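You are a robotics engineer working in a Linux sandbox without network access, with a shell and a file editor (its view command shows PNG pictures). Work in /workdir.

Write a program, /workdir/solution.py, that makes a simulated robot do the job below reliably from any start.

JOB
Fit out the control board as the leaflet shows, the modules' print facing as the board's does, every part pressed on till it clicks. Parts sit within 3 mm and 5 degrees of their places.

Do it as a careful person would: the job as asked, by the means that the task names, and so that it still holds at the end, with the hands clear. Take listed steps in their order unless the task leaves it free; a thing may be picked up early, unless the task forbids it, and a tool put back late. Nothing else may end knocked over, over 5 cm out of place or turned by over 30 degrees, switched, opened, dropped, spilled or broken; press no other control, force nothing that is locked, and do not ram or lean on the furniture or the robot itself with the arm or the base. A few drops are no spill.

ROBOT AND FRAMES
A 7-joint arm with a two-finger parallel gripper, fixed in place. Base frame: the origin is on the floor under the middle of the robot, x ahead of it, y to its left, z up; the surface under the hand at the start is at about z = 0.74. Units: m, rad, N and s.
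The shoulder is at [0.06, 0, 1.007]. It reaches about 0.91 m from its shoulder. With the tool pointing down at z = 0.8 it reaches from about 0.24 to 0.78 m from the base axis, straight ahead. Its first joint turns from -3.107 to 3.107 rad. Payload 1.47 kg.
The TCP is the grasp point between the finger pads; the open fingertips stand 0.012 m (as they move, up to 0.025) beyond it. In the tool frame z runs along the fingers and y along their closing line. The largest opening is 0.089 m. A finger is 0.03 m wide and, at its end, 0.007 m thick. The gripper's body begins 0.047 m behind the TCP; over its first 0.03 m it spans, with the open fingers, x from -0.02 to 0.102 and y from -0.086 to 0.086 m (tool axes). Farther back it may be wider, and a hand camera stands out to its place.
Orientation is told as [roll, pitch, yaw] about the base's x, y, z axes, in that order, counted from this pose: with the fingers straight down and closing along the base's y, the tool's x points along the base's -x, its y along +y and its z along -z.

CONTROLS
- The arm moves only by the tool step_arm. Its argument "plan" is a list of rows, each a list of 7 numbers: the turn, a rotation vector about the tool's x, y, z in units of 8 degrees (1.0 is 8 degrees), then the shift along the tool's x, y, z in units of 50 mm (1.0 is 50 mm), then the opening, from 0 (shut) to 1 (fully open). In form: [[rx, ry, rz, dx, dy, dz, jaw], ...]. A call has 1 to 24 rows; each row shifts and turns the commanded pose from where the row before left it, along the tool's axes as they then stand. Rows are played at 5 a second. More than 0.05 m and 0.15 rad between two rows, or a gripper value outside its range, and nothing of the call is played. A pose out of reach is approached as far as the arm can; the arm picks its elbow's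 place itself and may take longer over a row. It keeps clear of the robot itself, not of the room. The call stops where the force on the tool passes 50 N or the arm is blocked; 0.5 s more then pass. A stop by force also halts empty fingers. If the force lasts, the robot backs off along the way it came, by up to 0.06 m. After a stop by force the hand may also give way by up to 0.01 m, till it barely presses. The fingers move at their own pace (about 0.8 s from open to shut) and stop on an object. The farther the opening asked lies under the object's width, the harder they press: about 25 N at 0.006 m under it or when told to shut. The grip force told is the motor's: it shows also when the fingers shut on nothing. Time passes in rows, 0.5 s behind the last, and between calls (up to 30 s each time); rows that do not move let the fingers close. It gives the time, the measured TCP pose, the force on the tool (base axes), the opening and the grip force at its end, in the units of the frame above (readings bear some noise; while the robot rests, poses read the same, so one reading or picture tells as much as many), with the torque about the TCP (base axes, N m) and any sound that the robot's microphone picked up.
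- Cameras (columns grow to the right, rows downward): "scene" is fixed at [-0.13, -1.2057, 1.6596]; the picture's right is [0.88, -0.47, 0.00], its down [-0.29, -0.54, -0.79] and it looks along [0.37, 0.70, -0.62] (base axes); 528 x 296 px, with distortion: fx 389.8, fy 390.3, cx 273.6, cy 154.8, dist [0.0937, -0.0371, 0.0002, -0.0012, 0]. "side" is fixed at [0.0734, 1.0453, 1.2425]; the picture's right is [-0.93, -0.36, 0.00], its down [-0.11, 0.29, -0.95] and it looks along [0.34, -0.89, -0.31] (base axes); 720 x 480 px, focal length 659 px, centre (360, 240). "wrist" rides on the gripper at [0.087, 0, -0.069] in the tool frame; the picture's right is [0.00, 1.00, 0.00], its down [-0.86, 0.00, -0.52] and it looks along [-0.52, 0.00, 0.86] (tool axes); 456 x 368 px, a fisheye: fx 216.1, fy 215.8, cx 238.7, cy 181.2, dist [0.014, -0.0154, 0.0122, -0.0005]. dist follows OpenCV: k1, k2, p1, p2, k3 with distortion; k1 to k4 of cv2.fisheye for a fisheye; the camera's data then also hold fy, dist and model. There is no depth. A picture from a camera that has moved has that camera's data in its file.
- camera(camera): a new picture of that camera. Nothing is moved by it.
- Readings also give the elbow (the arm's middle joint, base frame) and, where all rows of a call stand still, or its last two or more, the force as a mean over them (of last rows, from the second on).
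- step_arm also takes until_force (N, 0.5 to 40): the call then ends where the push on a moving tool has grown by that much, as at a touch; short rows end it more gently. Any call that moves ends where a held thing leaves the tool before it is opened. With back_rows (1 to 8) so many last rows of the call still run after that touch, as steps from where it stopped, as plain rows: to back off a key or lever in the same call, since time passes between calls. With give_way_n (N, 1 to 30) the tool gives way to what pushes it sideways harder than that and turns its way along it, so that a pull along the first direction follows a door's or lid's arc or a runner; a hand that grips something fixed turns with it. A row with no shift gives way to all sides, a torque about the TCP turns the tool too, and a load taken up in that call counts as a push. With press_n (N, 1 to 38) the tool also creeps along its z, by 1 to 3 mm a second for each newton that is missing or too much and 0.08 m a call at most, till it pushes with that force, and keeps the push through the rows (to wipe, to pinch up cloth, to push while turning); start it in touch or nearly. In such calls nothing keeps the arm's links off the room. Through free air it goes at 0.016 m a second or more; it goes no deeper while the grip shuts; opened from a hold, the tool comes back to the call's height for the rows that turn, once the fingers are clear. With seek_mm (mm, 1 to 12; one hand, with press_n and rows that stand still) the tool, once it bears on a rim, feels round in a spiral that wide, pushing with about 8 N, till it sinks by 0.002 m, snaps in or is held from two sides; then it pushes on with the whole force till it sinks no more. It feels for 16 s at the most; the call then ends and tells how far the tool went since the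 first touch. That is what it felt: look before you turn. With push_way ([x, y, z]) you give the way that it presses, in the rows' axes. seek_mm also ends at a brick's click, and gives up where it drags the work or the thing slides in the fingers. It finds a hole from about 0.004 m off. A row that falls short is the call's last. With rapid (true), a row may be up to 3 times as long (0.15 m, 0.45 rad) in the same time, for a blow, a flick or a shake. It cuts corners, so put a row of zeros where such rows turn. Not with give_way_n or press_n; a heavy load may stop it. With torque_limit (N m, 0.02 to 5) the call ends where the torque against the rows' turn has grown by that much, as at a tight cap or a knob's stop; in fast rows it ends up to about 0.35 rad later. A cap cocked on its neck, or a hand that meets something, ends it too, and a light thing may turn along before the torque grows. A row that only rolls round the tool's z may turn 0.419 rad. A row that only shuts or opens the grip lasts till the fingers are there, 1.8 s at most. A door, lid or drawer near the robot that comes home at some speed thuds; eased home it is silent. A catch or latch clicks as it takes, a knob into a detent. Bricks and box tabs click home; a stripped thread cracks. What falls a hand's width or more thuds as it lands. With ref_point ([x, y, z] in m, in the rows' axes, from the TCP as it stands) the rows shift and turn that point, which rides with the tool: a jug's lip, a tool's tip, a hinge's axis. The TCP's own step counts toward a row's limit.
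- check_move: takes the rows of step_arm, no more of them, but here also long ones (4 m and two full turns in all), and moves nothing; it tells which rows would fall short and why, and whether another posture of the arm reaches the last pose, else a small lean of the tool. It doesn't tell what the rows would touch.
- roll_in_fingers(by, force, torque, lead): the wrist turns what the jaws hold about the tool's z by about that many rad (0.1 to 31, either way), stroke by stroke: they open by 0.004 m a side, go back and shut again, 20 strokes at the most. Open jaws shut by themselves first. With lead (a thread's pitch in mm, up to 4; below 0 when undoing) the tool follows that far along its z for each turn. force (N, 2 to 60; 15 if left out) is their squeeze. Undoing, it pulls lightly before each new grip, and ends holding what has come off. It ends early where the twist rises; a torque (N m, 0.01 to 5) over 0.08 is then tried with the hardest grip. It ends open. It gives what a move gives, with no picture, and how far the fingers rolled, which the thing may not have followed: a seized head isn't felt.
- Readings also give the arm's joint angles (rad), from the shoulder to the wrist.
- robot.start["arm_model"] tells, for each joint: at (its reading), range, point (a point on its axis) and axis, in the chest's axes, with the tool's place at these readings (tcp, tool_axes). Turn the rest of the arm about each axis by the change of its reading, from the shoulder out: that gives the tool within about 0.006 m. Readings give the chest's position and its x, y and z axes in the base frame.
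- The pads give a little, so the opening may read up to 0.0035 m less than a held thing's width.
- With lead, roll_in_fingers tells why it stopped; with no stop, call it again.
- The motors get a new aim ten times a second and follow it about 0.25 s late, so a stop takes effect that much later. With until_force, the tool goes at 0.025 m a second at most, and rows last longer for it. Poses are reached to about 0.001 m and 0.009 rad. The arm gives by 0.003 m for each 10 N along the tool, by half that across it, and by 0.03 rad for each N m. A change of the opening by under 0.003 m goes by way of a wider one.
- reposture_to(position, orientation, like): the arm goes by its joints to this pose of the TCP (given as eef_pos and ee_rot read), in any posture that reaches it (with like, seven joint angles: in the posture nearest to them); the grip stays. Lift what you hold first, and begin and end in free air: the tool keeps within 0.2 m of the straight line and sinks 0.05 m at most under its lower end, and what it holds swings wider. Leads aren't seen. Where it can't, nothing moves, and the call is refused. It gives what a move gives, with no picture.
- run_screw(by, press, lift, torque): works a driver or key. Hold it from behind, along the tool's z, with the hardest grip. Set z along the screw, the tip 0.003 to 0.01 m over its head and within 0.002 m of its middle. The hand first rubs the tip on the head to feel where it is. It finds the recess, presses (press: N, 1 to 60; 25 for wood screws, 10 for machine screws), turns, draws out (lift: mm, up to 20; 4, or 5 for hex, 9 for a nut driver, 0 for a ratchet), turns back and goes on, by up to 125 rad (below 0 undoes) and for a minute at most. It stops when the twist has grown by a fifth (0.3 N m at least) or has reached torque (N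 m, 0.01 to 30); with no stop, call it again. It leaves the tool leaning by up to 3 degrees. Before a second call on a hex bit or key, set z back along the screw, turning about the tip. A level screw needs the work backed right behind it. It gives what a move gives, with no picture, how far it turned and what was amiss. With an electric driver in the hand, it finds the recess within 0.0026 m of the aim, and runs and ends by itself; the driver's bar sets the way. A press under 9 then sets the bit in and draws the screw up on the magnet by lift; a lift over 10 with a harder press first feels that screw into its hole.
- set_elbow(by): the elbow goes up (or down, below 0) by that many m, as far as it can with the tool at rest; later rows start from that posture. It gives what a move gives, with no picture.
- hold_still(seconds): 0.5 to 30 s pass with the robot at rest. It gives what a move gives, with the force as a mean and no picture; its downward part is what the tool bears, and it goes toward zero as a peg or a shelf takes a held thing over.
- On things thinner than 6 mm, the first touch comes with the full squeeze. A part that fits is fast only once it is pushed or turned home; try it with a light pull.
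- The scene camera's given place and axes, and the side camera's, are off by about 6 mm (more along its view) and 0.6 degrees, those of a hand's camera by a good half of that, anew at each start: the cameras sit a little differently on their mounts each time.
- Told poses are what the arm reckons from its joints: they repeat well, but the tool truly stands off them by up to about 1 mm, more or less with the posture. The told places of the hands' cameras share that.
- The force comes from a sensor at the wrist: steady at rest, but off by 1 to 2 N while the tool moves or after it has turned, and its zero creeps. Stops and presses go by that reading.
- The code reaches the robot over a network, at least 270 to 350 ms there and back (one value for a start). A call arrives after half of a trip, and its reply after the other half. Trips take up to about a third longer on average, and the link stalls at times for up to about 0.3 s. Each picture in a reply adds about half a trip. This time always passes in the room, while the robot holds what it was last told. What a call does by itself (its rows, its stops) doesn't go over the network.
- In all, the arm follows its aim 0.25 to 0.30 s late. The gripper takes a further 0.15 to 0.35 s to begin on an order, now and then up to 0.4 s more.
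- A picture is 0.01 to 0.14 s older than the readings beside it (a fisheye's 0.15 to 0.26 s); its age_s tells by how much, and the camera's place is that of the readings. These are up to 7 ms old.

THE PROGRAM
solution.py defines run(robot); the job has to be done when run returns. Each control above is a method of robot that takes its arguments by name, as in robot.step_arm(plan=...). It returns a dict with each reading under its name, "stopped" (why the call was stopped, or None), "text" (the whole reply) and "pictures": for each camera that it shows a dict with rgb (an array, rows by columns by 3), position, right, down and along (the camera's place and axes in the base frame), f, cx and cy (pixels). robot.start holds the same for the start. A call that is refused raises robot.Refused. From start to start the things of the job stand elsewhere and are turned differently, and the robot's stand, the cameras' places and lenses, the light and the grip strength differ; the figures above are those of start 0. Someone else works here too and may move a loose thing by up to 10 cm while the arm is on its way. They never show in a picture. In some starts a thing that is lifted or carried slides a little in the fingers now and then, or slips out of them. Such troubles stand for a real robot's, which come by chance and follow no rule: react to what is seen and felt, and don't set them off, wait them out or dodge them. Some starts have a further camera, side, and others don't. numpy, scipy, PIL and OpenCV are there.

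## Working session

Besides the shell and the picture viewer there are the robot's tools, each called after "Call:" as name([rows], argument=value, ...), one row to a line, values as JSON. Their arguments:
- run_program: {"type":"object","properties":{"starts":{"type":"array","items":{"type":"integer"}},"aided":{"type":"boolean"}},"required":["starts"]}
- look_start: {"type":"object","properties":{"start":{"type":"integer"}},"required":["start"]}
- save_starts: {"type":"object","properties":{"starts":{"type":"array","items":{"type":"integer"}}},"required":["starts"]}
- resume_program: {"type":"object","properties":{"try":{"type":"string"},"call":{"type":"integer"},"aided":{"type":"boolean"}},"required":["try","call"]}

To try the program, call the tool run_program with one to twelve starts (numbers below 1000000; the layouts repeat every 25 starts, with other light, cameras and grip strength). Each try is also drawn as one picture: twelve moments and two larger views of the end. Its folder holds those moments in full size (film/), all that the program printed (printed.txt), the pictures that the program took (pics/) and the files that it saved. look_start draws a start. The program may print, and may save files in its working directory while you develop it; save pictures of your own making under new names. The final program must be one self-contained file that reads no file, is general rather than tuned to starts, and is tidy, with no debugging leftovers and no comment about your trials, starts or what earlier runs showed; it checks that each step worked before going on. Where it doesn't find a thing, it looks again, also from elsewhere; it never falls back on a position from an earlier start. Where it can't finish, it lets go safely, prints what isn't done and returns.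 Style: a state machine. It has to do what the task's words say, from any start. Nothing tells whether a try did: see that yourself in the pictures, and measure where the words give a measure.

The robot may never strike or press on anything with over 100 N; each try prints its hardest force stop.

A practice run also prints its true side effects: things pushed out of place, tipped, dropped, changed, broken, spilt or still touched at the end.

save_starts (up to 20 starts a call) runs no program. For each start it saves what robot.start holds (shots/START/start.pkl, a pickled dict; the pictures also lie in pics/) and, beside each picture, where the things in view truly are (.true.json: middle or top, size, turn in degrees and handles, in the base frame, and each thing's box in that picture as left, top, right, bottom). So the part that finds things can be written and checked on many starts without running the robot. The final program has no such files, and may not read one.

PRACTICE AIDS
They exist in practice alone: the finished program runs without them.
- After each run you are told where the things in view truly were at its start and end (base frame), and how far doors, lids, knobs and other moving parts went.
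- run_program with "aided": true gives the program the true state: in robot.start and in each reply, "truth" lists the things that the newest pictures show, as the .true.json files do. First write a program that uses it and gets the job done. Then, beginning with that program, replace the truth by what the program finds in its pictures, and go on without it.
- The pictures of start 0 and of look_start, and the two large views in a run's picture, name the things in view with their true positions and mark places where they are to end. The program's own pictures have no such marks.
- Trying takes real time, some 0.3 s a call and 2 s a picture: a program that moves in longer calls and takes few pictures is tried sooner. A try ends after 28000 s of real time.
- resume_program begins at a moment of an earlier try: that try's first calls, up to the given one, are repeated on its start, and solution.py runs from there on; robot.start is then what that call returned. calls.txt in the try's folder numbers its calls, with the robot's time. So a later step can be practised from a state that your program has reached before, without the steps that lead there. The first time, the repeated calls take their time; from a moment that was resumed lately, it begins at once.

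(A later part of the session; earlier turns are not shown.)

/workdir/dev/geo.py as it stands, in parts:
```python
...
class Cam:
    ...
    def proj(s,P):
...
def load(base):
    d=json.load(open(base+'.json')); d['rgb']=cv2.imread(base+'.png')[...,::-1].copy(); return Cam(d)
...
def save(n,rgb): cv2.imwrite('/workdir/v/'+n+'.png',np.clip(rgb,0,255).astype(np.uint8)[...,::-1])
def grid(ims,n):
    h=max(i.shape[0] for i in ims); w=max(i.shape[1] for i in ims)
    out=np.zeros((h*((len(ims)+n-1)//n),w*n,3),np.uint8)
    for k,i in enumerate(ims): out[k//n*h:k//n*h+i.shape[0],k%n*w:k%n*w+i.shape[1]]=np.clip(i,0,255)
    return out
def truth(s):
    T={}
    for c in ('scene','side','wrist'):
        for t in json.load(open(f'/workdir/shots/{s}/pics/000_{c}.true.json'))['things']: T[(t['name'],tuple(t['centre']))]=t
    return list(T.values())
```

View /workdir/v/a.png

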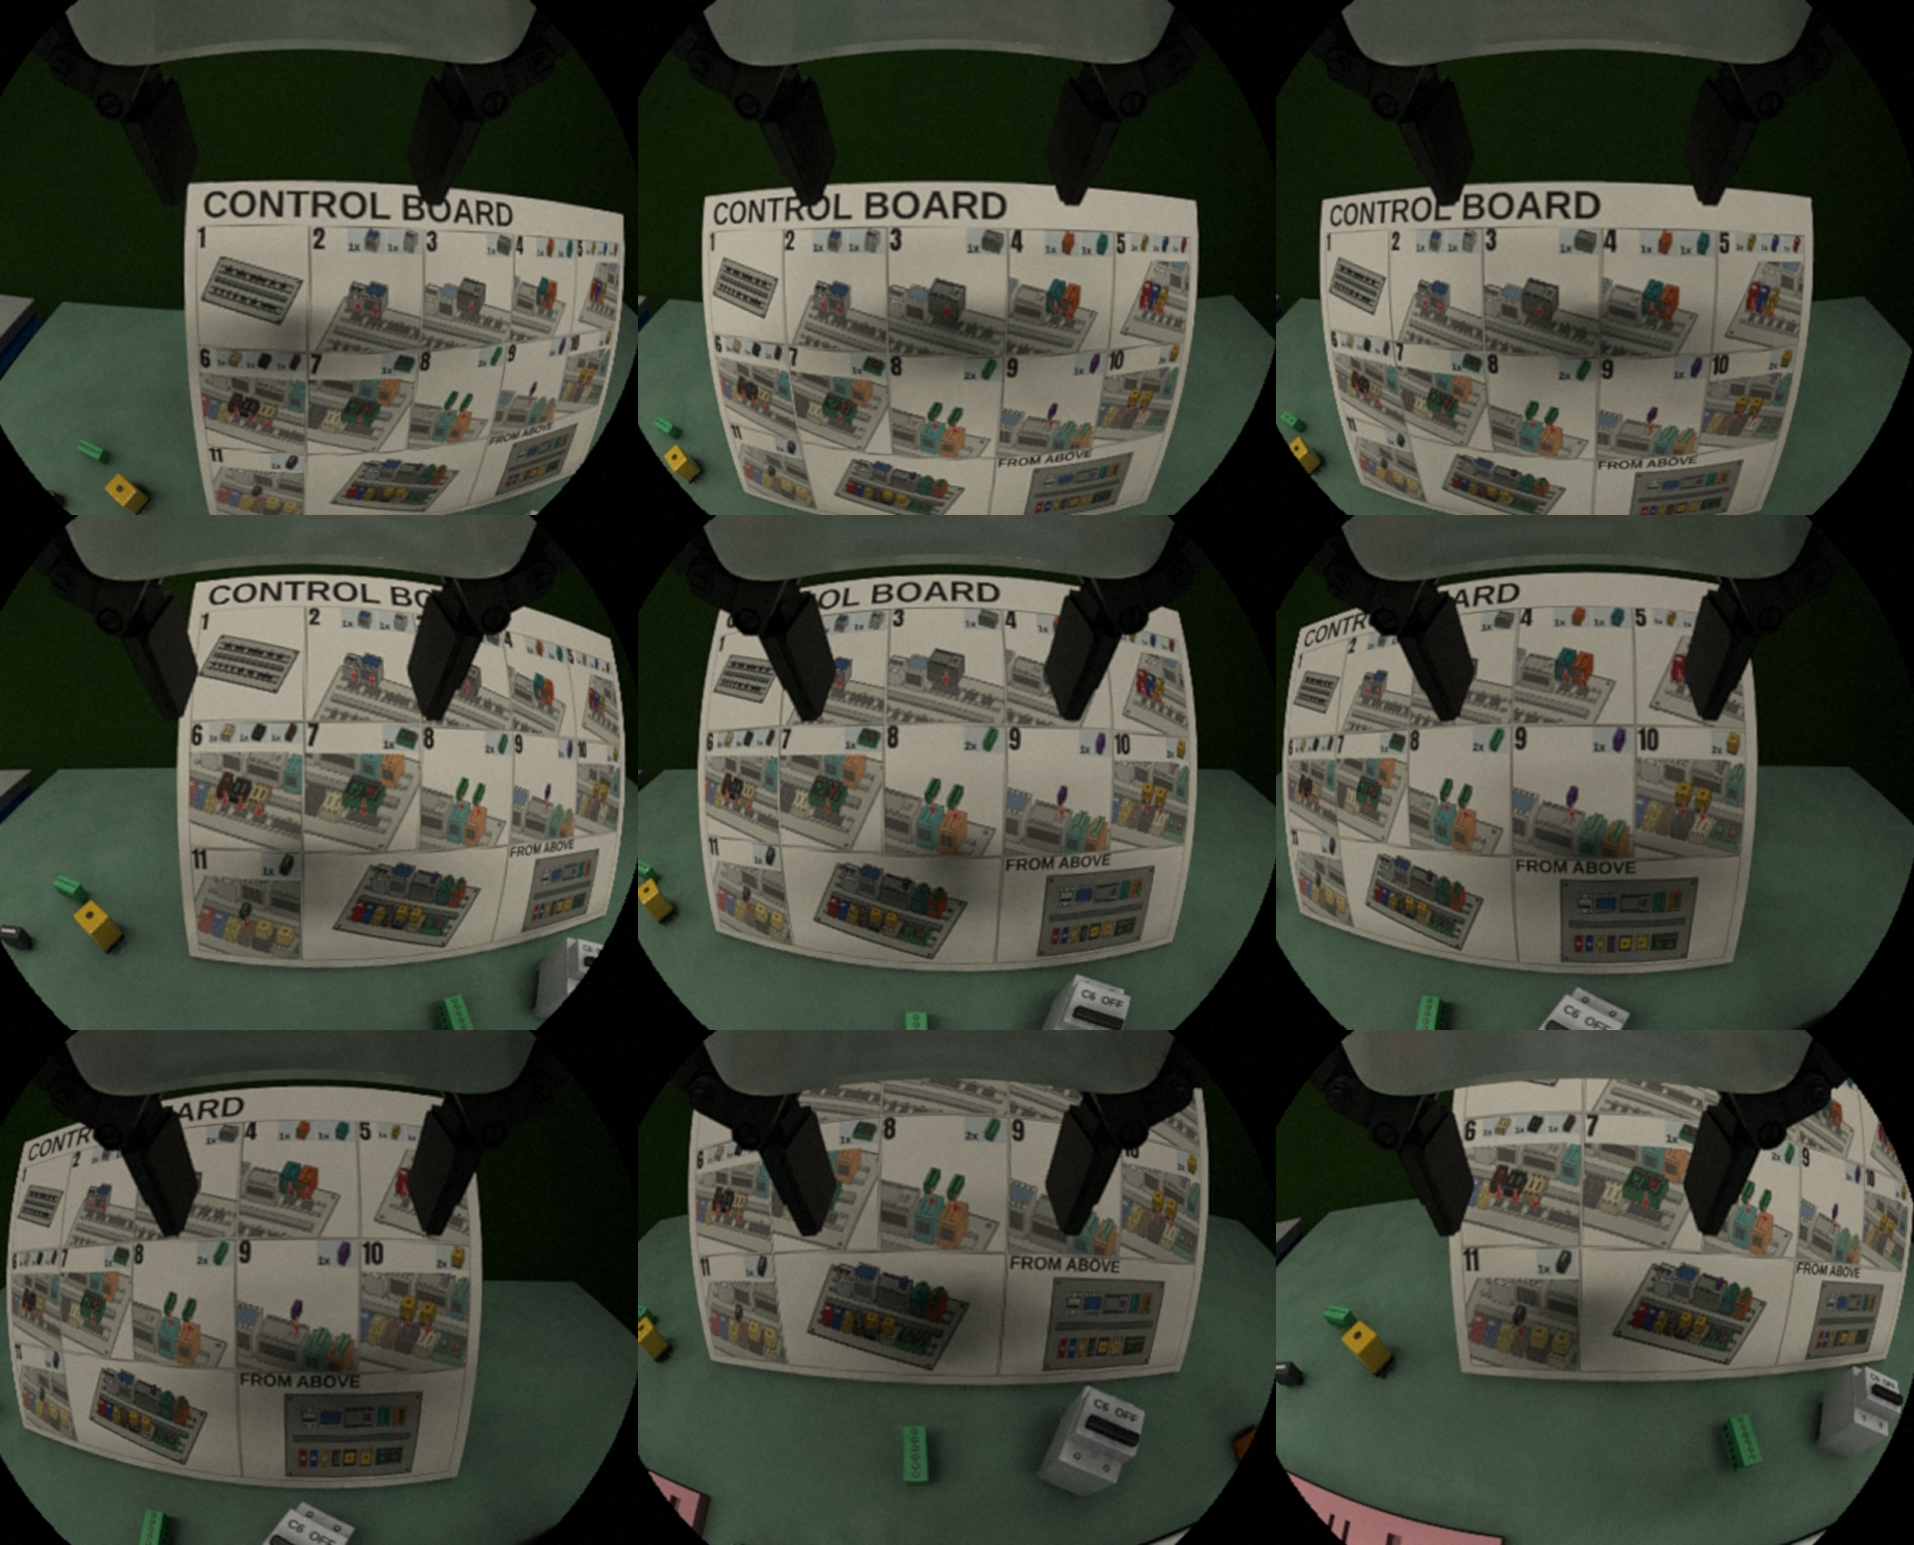

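View /workdir/v/b.png

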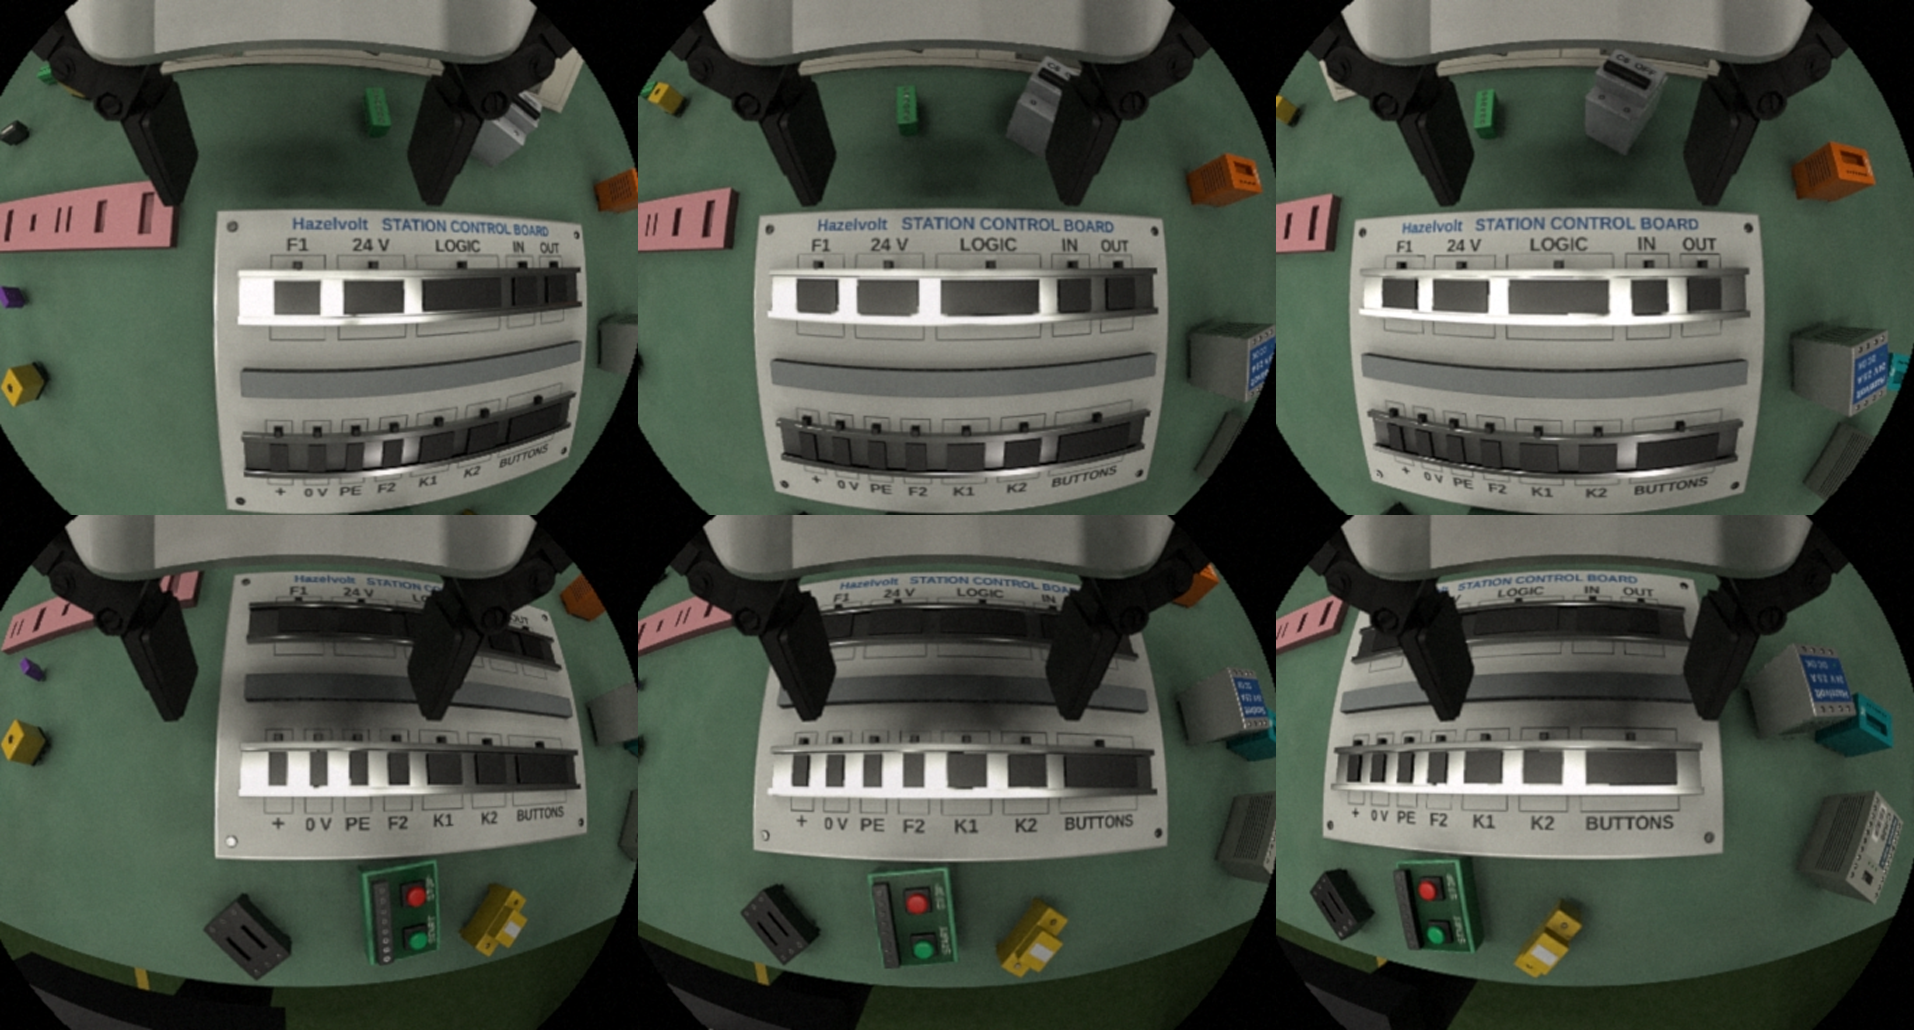

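```bash
cd /workdir; mkdir -p src; cat > src/a_geom.py <<'EOF'
import itertools
import math

import cv2
import numpy as np
from scipy import ndimage
from scipy.optimize import linear_sum_assignment
from scipy.spatial.transform import Rotation

MM = 1e-3
DEG = math.pi / 180
EX, EY, EZ = np.eye(3)
BENCH_Z = 0.74


# --------------------------------------------------------------------------- geometry

def rot(vector):
    """Rotation matrix of a rotation vector."""
    return cv2.Rodrigues(np.asarray(vector, float))[0]


def rotvec(matrix):
    return Rotation.from_matrix(matrix[:3, :3]).as_rotvec()


def pose(position=(0, 0, 0), axes=None):
    out = np.eye(4)
    out[:3, 3] = position
    if axes is not None:
        out[:3, :3] = axes
    return out


def inv(frame):
    return pose(-frame[:3, :3].T @ frame[:3, 3], frame[:3, :3].T)


def apply(frame, points):
    return np.asarray(points) @ frame[:3, :3].T + frame[:3, 3]


def shifted(frame, offset):
    return pose(frame[:3, 3] + offset, frame[:3, :3])


def unit(vector):
    return vector / max(np.linalg.norm(vector), 1e-12)


def heading(angle):
    return np.array([math.cos(angle), math.sin(angle), 0.0])


def azimuth(vector):
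    return math.atan2(vector[1], vector[0])


def wrap(angle):
    return (angle + math.pi) % (2 * math.pi) - math.pi


def cross(a, b):
    return np.array([a[1] * b[2] - a[2] * b[1], a[2] * b[0] - a[0] * b[2], a[0] * b[1] - a[1] * b[0]])


def between(a, b, share):
    """Pose that lies a share of the straight way from a to b."""
    turn = rot(rotvec(a[:3, :3].T @ b[:3, :3]) * share)
    return pose(a[:3, 3] + share * (b[:3, 3] - a[:3, 3]), a[:3, :3] @ turn)


def apart(a, b):
    """Distance and angle between two poses."""
    return np.linalg.norm(a[:3, 3] - b[:3, 3]), np.linalg.norm(rotvec(a[:3, :3].T @ b[:3, :3]))


class Boxes:
    """A set of oriented boxes, for clearance checks."""

    def __init__(self, frames=(), halves=()):
        self.frames = np.array(frames, float).reshape(-1, 4, 4)
        self.halves = np.array(halves, float).reshape(-1, 3)

    def __add__(self, other):
        return Boxes(np.concatenate([self.frames, other.frames]), np.concatenate([self.halves, other.halves]))

    def at(self, *frames):
        return Boxes([frame @ self.frames for frame in frames], [self.halves] * len(frames))

    def gap(self, other, enough=0.05):
        """Least clearance to another set by separating axes; below zero where they overlap."""
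        offset = other.frames[None, :, :3, 3] - self.frames[:, None, :3, 3]
        local = np.abs(np.einsum("abi,bij->abj", offset, other.frames[:, :3, :3])) - other.halves
        rough = np.linalg.norm(np.maximum(local, 0), axis=2) - np.linalg.norm(self.halves, axis=1)[:, None]
        i, j = np.nonzero(rough < enough)
        if not len(i):
            return enough
        a = self.frames[i, :3, :3].transpose(0, 2, 1)
        b = other.frames[j, :3, :3].transpose(0, 2, 1)
        mixed = np.cross(a[:, :, None], b[:, None]).reshape(-1, 9, 3)
        length = np.linalg.norm(mixed, axis=2, keepdims=True)
        axes = np.concatenate([a, b, np.where(length > 1e-3, mixed / np.maximum(length, 1e-3), a[:, :1])], 1)
        spans = (np.abs(axes @ a.transpose(0, 2, 1)) @ self.halves[i, :, None]
                 + np.abs(axes @ b.transpose(0, 2, 1)) @ other.halves[j, :, None])
        return min(enough, float((np.abs(axes @ offset[i, j, :, None]) - spans).max(1).min()))


# --------------------------------------------------------------------------- arm and hand

SHOULDER = np.array([0.06, 0.0, 1.007])
UPPER_ARM = (0.293, 0.0525)
FOREARM = (0.3425, -0.0775)
WRIST = (0.247, 0.076)
JOINT_LOW = np.array([-3.05, -2.02, -3.05, -0.05, -3.05, -1.65, -3.05])
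JOINT_HIGH = np.array([3.05, 2.05, 3.05, 3.15, 3.05, 3.10, 3.05])
TOOL_DOWN = np.diag([-1.0, 1.0, -1.0])


def tool_axes(facing, lean=0.0):
    """Tool axes with the camera's side toward `facing` and the fingers leaning that way."""
    return rot(EZ * (facing + math.pi)) @ TOOL_DOWN @ rot(EY * lean)


def forward(q):
    """Tool pose, elbow point and wrist point at the joint angles q."""
    axes = rot(EZ * q[0]) @ rot(EY * q[1]) @ rot(EZ * q[2])
    elbow = SHOULDER + axes @ [UPPER_ARM[1], 0, UPPER_ARM[0]]
    axes = axes @ rot(EY * q[3])
    wrist = elbow + axes @ [FOREARM[1], 0, FOREARM[0]]
    axes = axes @ rot(EZ * q[4]) @ rot(EY * q[5])
    return pose(wrist + axes @ [-WRIST[1], 0, WRIST[0]], axes @ rot(EZ * (q[6] + math.pi))), elbow, wrist


def posture(tool, slack=0.004, margin=0.2):
    """Elbow-up joint angles that reach a tool pose, or None."""
    upper, fore = math.hypot(*UPPER_ARM), math.hypot(*FOREARM)
    along = tool[:3, 2]
    flange = tool[:3, 3] - WRIST[0] * along - SHOULDER
    best = None
    for bend in (1, -1):
        out = unit(cross(along, cross(EZ, flange)))
        for _ in range(25):
            wrist = flange - WRIST[1] * out
            span = np.linalg.norm(wrist)
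            reach = min(max(span, 0.1), upper + fore - slack)
            slope = math.atan2(math.hypot(wrist[0], wrist[1]), wrist[2])
            q2 = (slope - math.acos((upper ** 2 + reach ** 2 - fore ** 2) / (2 * upper * reach))
                  - math.atan2(UPPER_ARM[1], UPPER_ARM[0]))
            dip = (slope + math.acos((fore ** 2 + reach ** 2 - upper ** 2) / (2 * fore * reach))
                   - math.atan2(FOREARM[1], FOREARM[0]))
            q1 = azimuth(wrist)
            axis5 = math.sin(dip) * heading(q1) + math.cos(dip) * EZ
            axis6 = bend * unit(cross(axis5, along))
            change = cross(along, axis6) - out
            out = unit(out + 0.7 * change)
            if change @ change < 1e-6:
                break
        else:
            continue
        axis4 = heading(q1 + math.pi / 2)
        q = np.array([q1, q2, 0.0, dip - q2, math.atan2(cross(axis4, axis6) @ axis5, axis4 @ axis6),
                      bend * math.acos(min(1.0, axis5 @ along)),
                      math.atan2(cross(out, tool[:3, 0]) @ along, out @ tool[:3, 0])])
        fits = np.all(q > JOINT_LOW + margin) and np.all(q < JOINT_HIGH - margin) and abs(q[4]) < 2.0
        if fits and 0.13 < span <= upper + fore - slack and (best is None or abs(q[4]) < abs(best[4]) - 0.5):
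            best = q
        if best is not None and abs(best[4]) < 1.5:
            break
    return best


def fingertip(opening):
    """How far the fingertips stand beyond the TCP at an opening."""
    return math.sqrt(0.055 ** 2 - (opening / 2 - 0.009) ** 2) - 0.030


def hand_boxes(opening):
    """The hand with its camera and the wrist, in the tool frame."""
    tip, half = fingertip(opening), opening / 2
    spans = [((-0.022, -0.052, -0.078), (0.022, 0.052, -0.046)),
             ((-0.040, -0.055, -0.160), (0.040, 0.055, -0.078)),
             ((-0.058, -0.020, -0.135), (-0.030, 0.020, -0.085)),
             ((-0.048, -0.048, -0.290), (0.048, 0.048, -0.160)),
             ((0.070, -0.020, -0.100), (0.116, 0.020, -0.058)),
             ((0.030, -0.012, -0.135), (0.095, 0.012, -0.085))]
    for side in (1, -1):
        spans += [((-0.016, side * half, tip - 0.014), (0.016, side * (half + 0.007), tip)),
                  ((-0.016, side * half, tip - 0.036), (0.016, side * (half + 0.013), tip - 0.014)),
                  ((-0.016, side * half, tip - 0.050), (0.016, side * (half + 0.025), tip - 0.036)),
                  ((-0.016, side * half, tip - 0.090), (0.016, side * (half + 0.038), tip - 0.050))]
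    spans = np.array(spans)
    return Boxes([pose(middle) for middle in spans.mean(1)], np.abs(spans[:, 1] - spans[:, 0]) / 2)
EOF
cat > dev/t_ik.py <<'EOF'
exec(open('/workdir/src/a_geom.py').read())
import pickle,time
for s in range(0,25,4):
    d=pickle.load(open(f'/workdir/shots/{s}/start.pkl','rb'))
    T,e,w=forward(d['joint angles']); print(np.round(T[:3,3]-d['eef_pos'],4),np.round(rotvec(T[:3,:3]@TOOL_DOWN),3),np.round(e-d['elbow'],4), np.round(posture(T),2) if posture(T) is not None else None)
rng=np.random.default_rng(0); t=time.time(); n=0; m=0
for i in range(1000):
    T=pose([rng.uniform(.25,.8),rng.uniform(-.5,.5),rng.uniform(.76,1)],tool_axes(rng.uniform(-3,3),rng.uniform(-.5,.9)))
    q=posture(T)
    if q is not None: n+=1; m=max(m,*apart(forward(q)[0],T))
print(n,m,time.time()-t)
from geo import truth
for s in range(25):
  for t in truth(s):
    c=np.array(t['centre']); r=np.hypot(c[0]-.06,c[1])
    if r>.79:
        out=[]
        for k in range(4):
            f=t['yaw']*DEG+k*np.pi/2
            for lean in range(0,75,5):
                A=tool_axes(f,lean*DEG)
                if posture(pose(c-A[:,2]*0.015+[0,0,0.005],A)) is not None: out.append((k,round(wrap(f-azimuth(c-SHOULDER))/DEG),lean)); break
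        print(s,t['name'],round(r,3),out)
EOF
cd dev; python3 t_ik.py
```

```text
[-0.0008  0.0006 -0.0002] [-0.001  0.001  0.002] [-0.0004  0.0004  0.0002] [ 0.4  -0.36  0.    2.11 -0.    1.39 -2.74]
[0.0002 0.0001 0.0002] [-0.    -0.    -0.002] [0.0002 0.     0.0002] None
[-0.0001 -0.     -0.0005] [-0.001  0.001 -0.001] [ 0.     -0.0003 -0.0004] [ 1.12 -0.16  0.    2.03  0.    1.27 -2.02]
[ 0.0005 -0.0003 -0.0003] [ 0.    -0.001 -0.003] [-0.0003  0.0003 -0.    ] [ 0.79 -0.08  0.    1.98 -0.    1.24 -2.35]
[ 0.      0.0003 -0.0001] [-0.001  0.003 -0.002] [ 0.0002 -0.0002  0.0004] [ 0.45 -0.48  0.    2.33  0.    1.3  -2.69]
[-0.0002 -0.0001 -0.0001] [ 0.002  0.002 -0.001] [ 0.0001 -0.0001  0.0001] None
[-0.0008 -0.     -0.0001] [0.002 0.001 0.   ] [-0.0006 -0.0001 -0.0005] [ 1.36 -0.15  0.    2.09  0.    1.21 -1.78]
716 0.0002992249008658889 0.2424314022064209
0 terminal block 0.791 [(3, -14, 20)]
1 circuit breaker 0.801 [(0, 39, 30), (3, -51, 35)]
2 power supply 0.819 [(0, 19, 30)]
2 terminal block 0.809 [(1, -23, 25)]
3 terminal block 0.821 [(2, -10, 25)]
4 circuit breaker 0.83 [(1, -22, 30)]
5 power supply 0.836 [(2, 7, 30)]
5 input module 0.807 [(2, -7, 25)]
5 terminal block 0.837 [(0, 22, 35)]
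8 power supply 0.848 [(0, -31, 45)]
9 relay base 0.79 [(2, -29, 20)]
10 relay 0.795 [(1, 13, 20)]
11 button board 0.845 [(1, -14, 35)]
12 relay 0.84 [(0, 9, 35)]
18 button board 0.838 [(2, -43, 55)]
19 input module 0.818 [(2, 21, 30)]
20 logic controller 0.863 [(0, -18, 45)]
22 input module 0.801 [(2, -54, 45), (3, 36, 25)]
23 input module 0.816 [(2, -32, 30)]
24 relay base 0.813 [(2, -52, 50), (3, 38, 35)]
```

```bash
cd /workdir/dev; cat > t_hand.py <<'EOF'
exec(open('/workdir/src/a_geom.py').read())
from geo import *
ims=[]
C=np.array(list(itertools.product((-1,1),repeat=3)))
E=[(i,j) for i in range(8) for j in range(i) if np.abs(C[i]-C[j]).sum()==2]
for s in (0,2,4,7,10,12,21,22):
    d=pickle.load(open(f'/workdir/shots/{s}/start.pkl','rb'))
    c=Cam(d['pictures']['side']); T=pose(d['eef_pos'],TOOL_DOWN)
    B=hand_boxes(0.089).at(T)
    m=c.proj(T[:3,3]+[0,0,.1]); k=np.linalg.norm(T[:3,3]-c.p)/c.f/0.0007
    M=np.array([[k,0,250-k*m[0]],[0,k,250-k*m[1]]])
    im=cv2.warpAffine((255*(c.rgb/255)**.55).astype(np.uint8),M,(500,500),flags=cv2.INTER_CUBIC)
    for f,h in zip(B.frames,B.halves):
        p=(c.proj(apply(f,C*h))@M[:,:2].T+M[:,2]).astype(int)
        for i,j in E: cv2.line(im,tuple(map(int,p[i])),tuple(map(int,p[j])),(255,0,0),1)
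    ims.append(im)
save('a',grid(ims,4))
EOF
python3 t_hand.py
```

```text
(no output)
```

View /workdir/v/a.png

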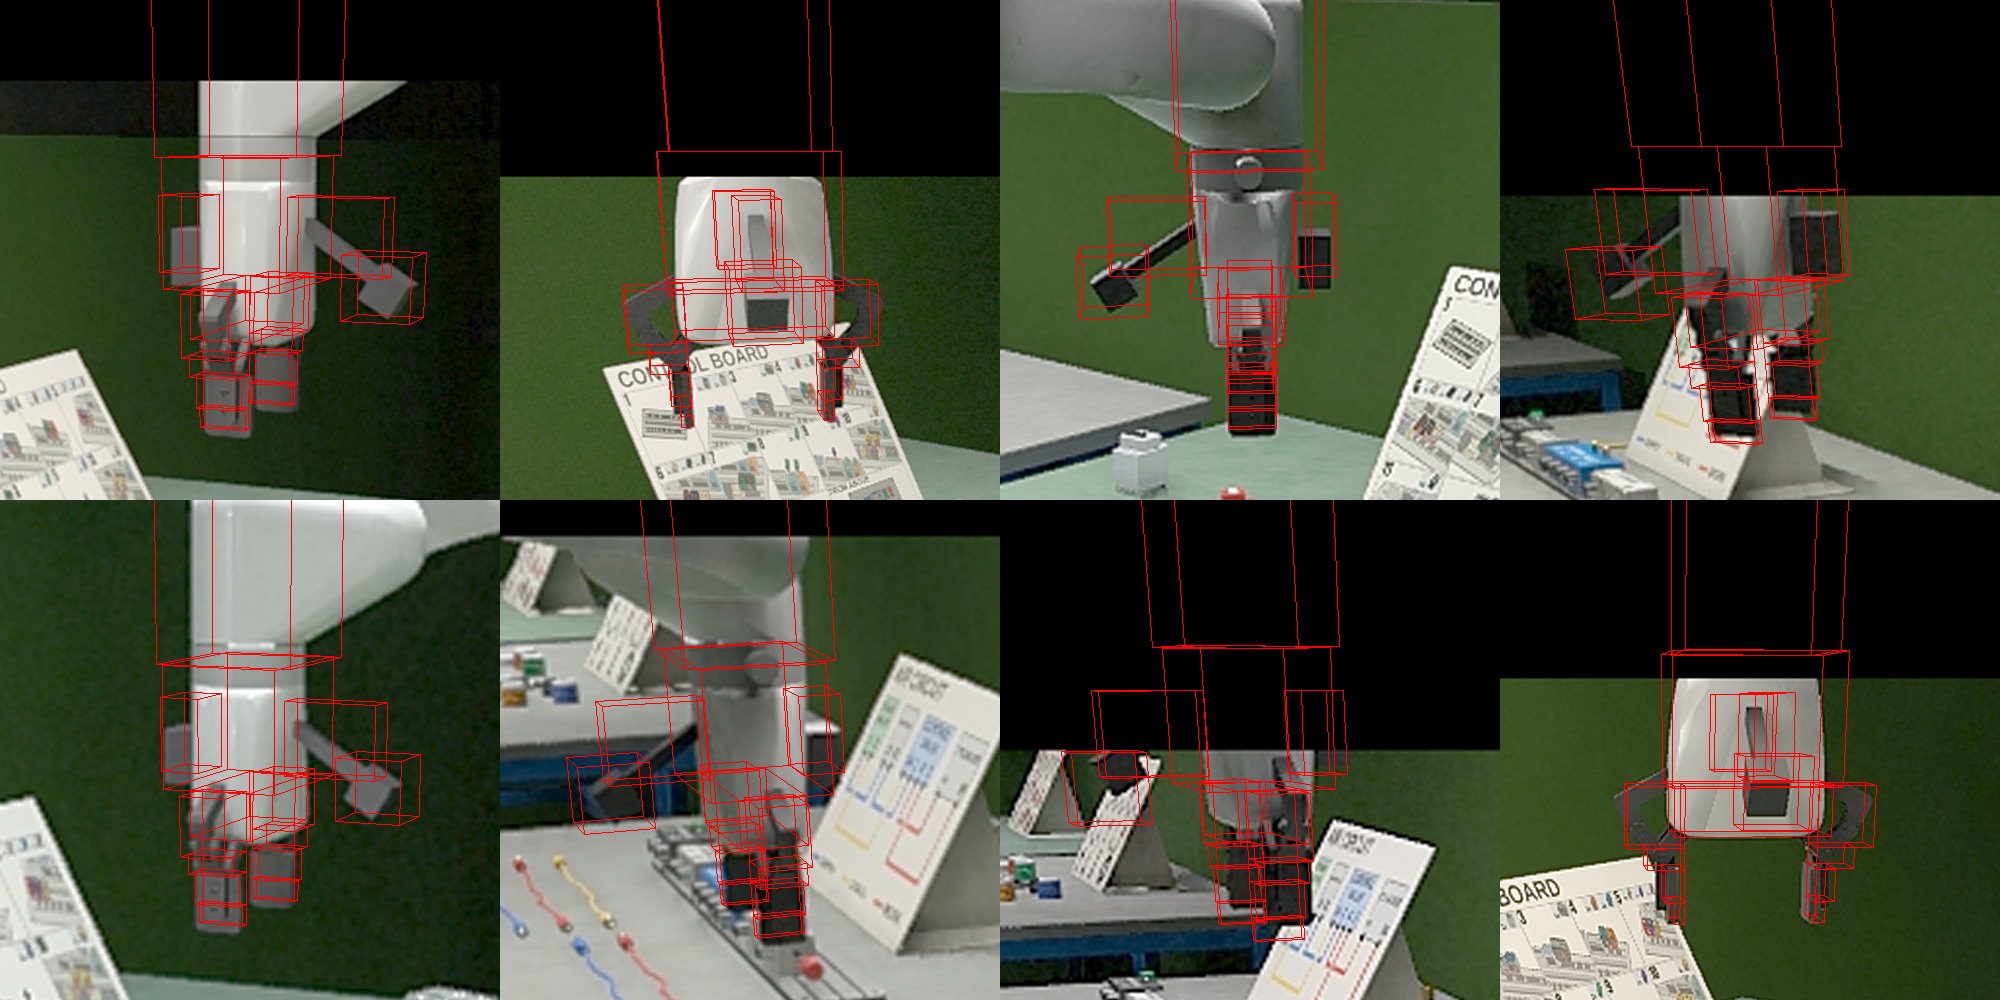

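```bash
cd /workdir/dev; sed -i 's/((-0.022, -0.052, -0.078), (0.022, 0.052, -0.046))/((-0.027, -0.052, -0.078), (0.027, 0.052, -0.046))/' ../src/a_geom.py; python3 -c "
from geo import *
save('a',grid([load(f'../shots/{s}/pics/000_side').rgb[90:470,40:700] for s in range(6,25) if s not in(9,)],3))
save('b',grid([load(f'../shots/{s}/pics/000_wrist').rgb for s in range(12,25) if s!=14],4))
"
```

```text
(no output)
```

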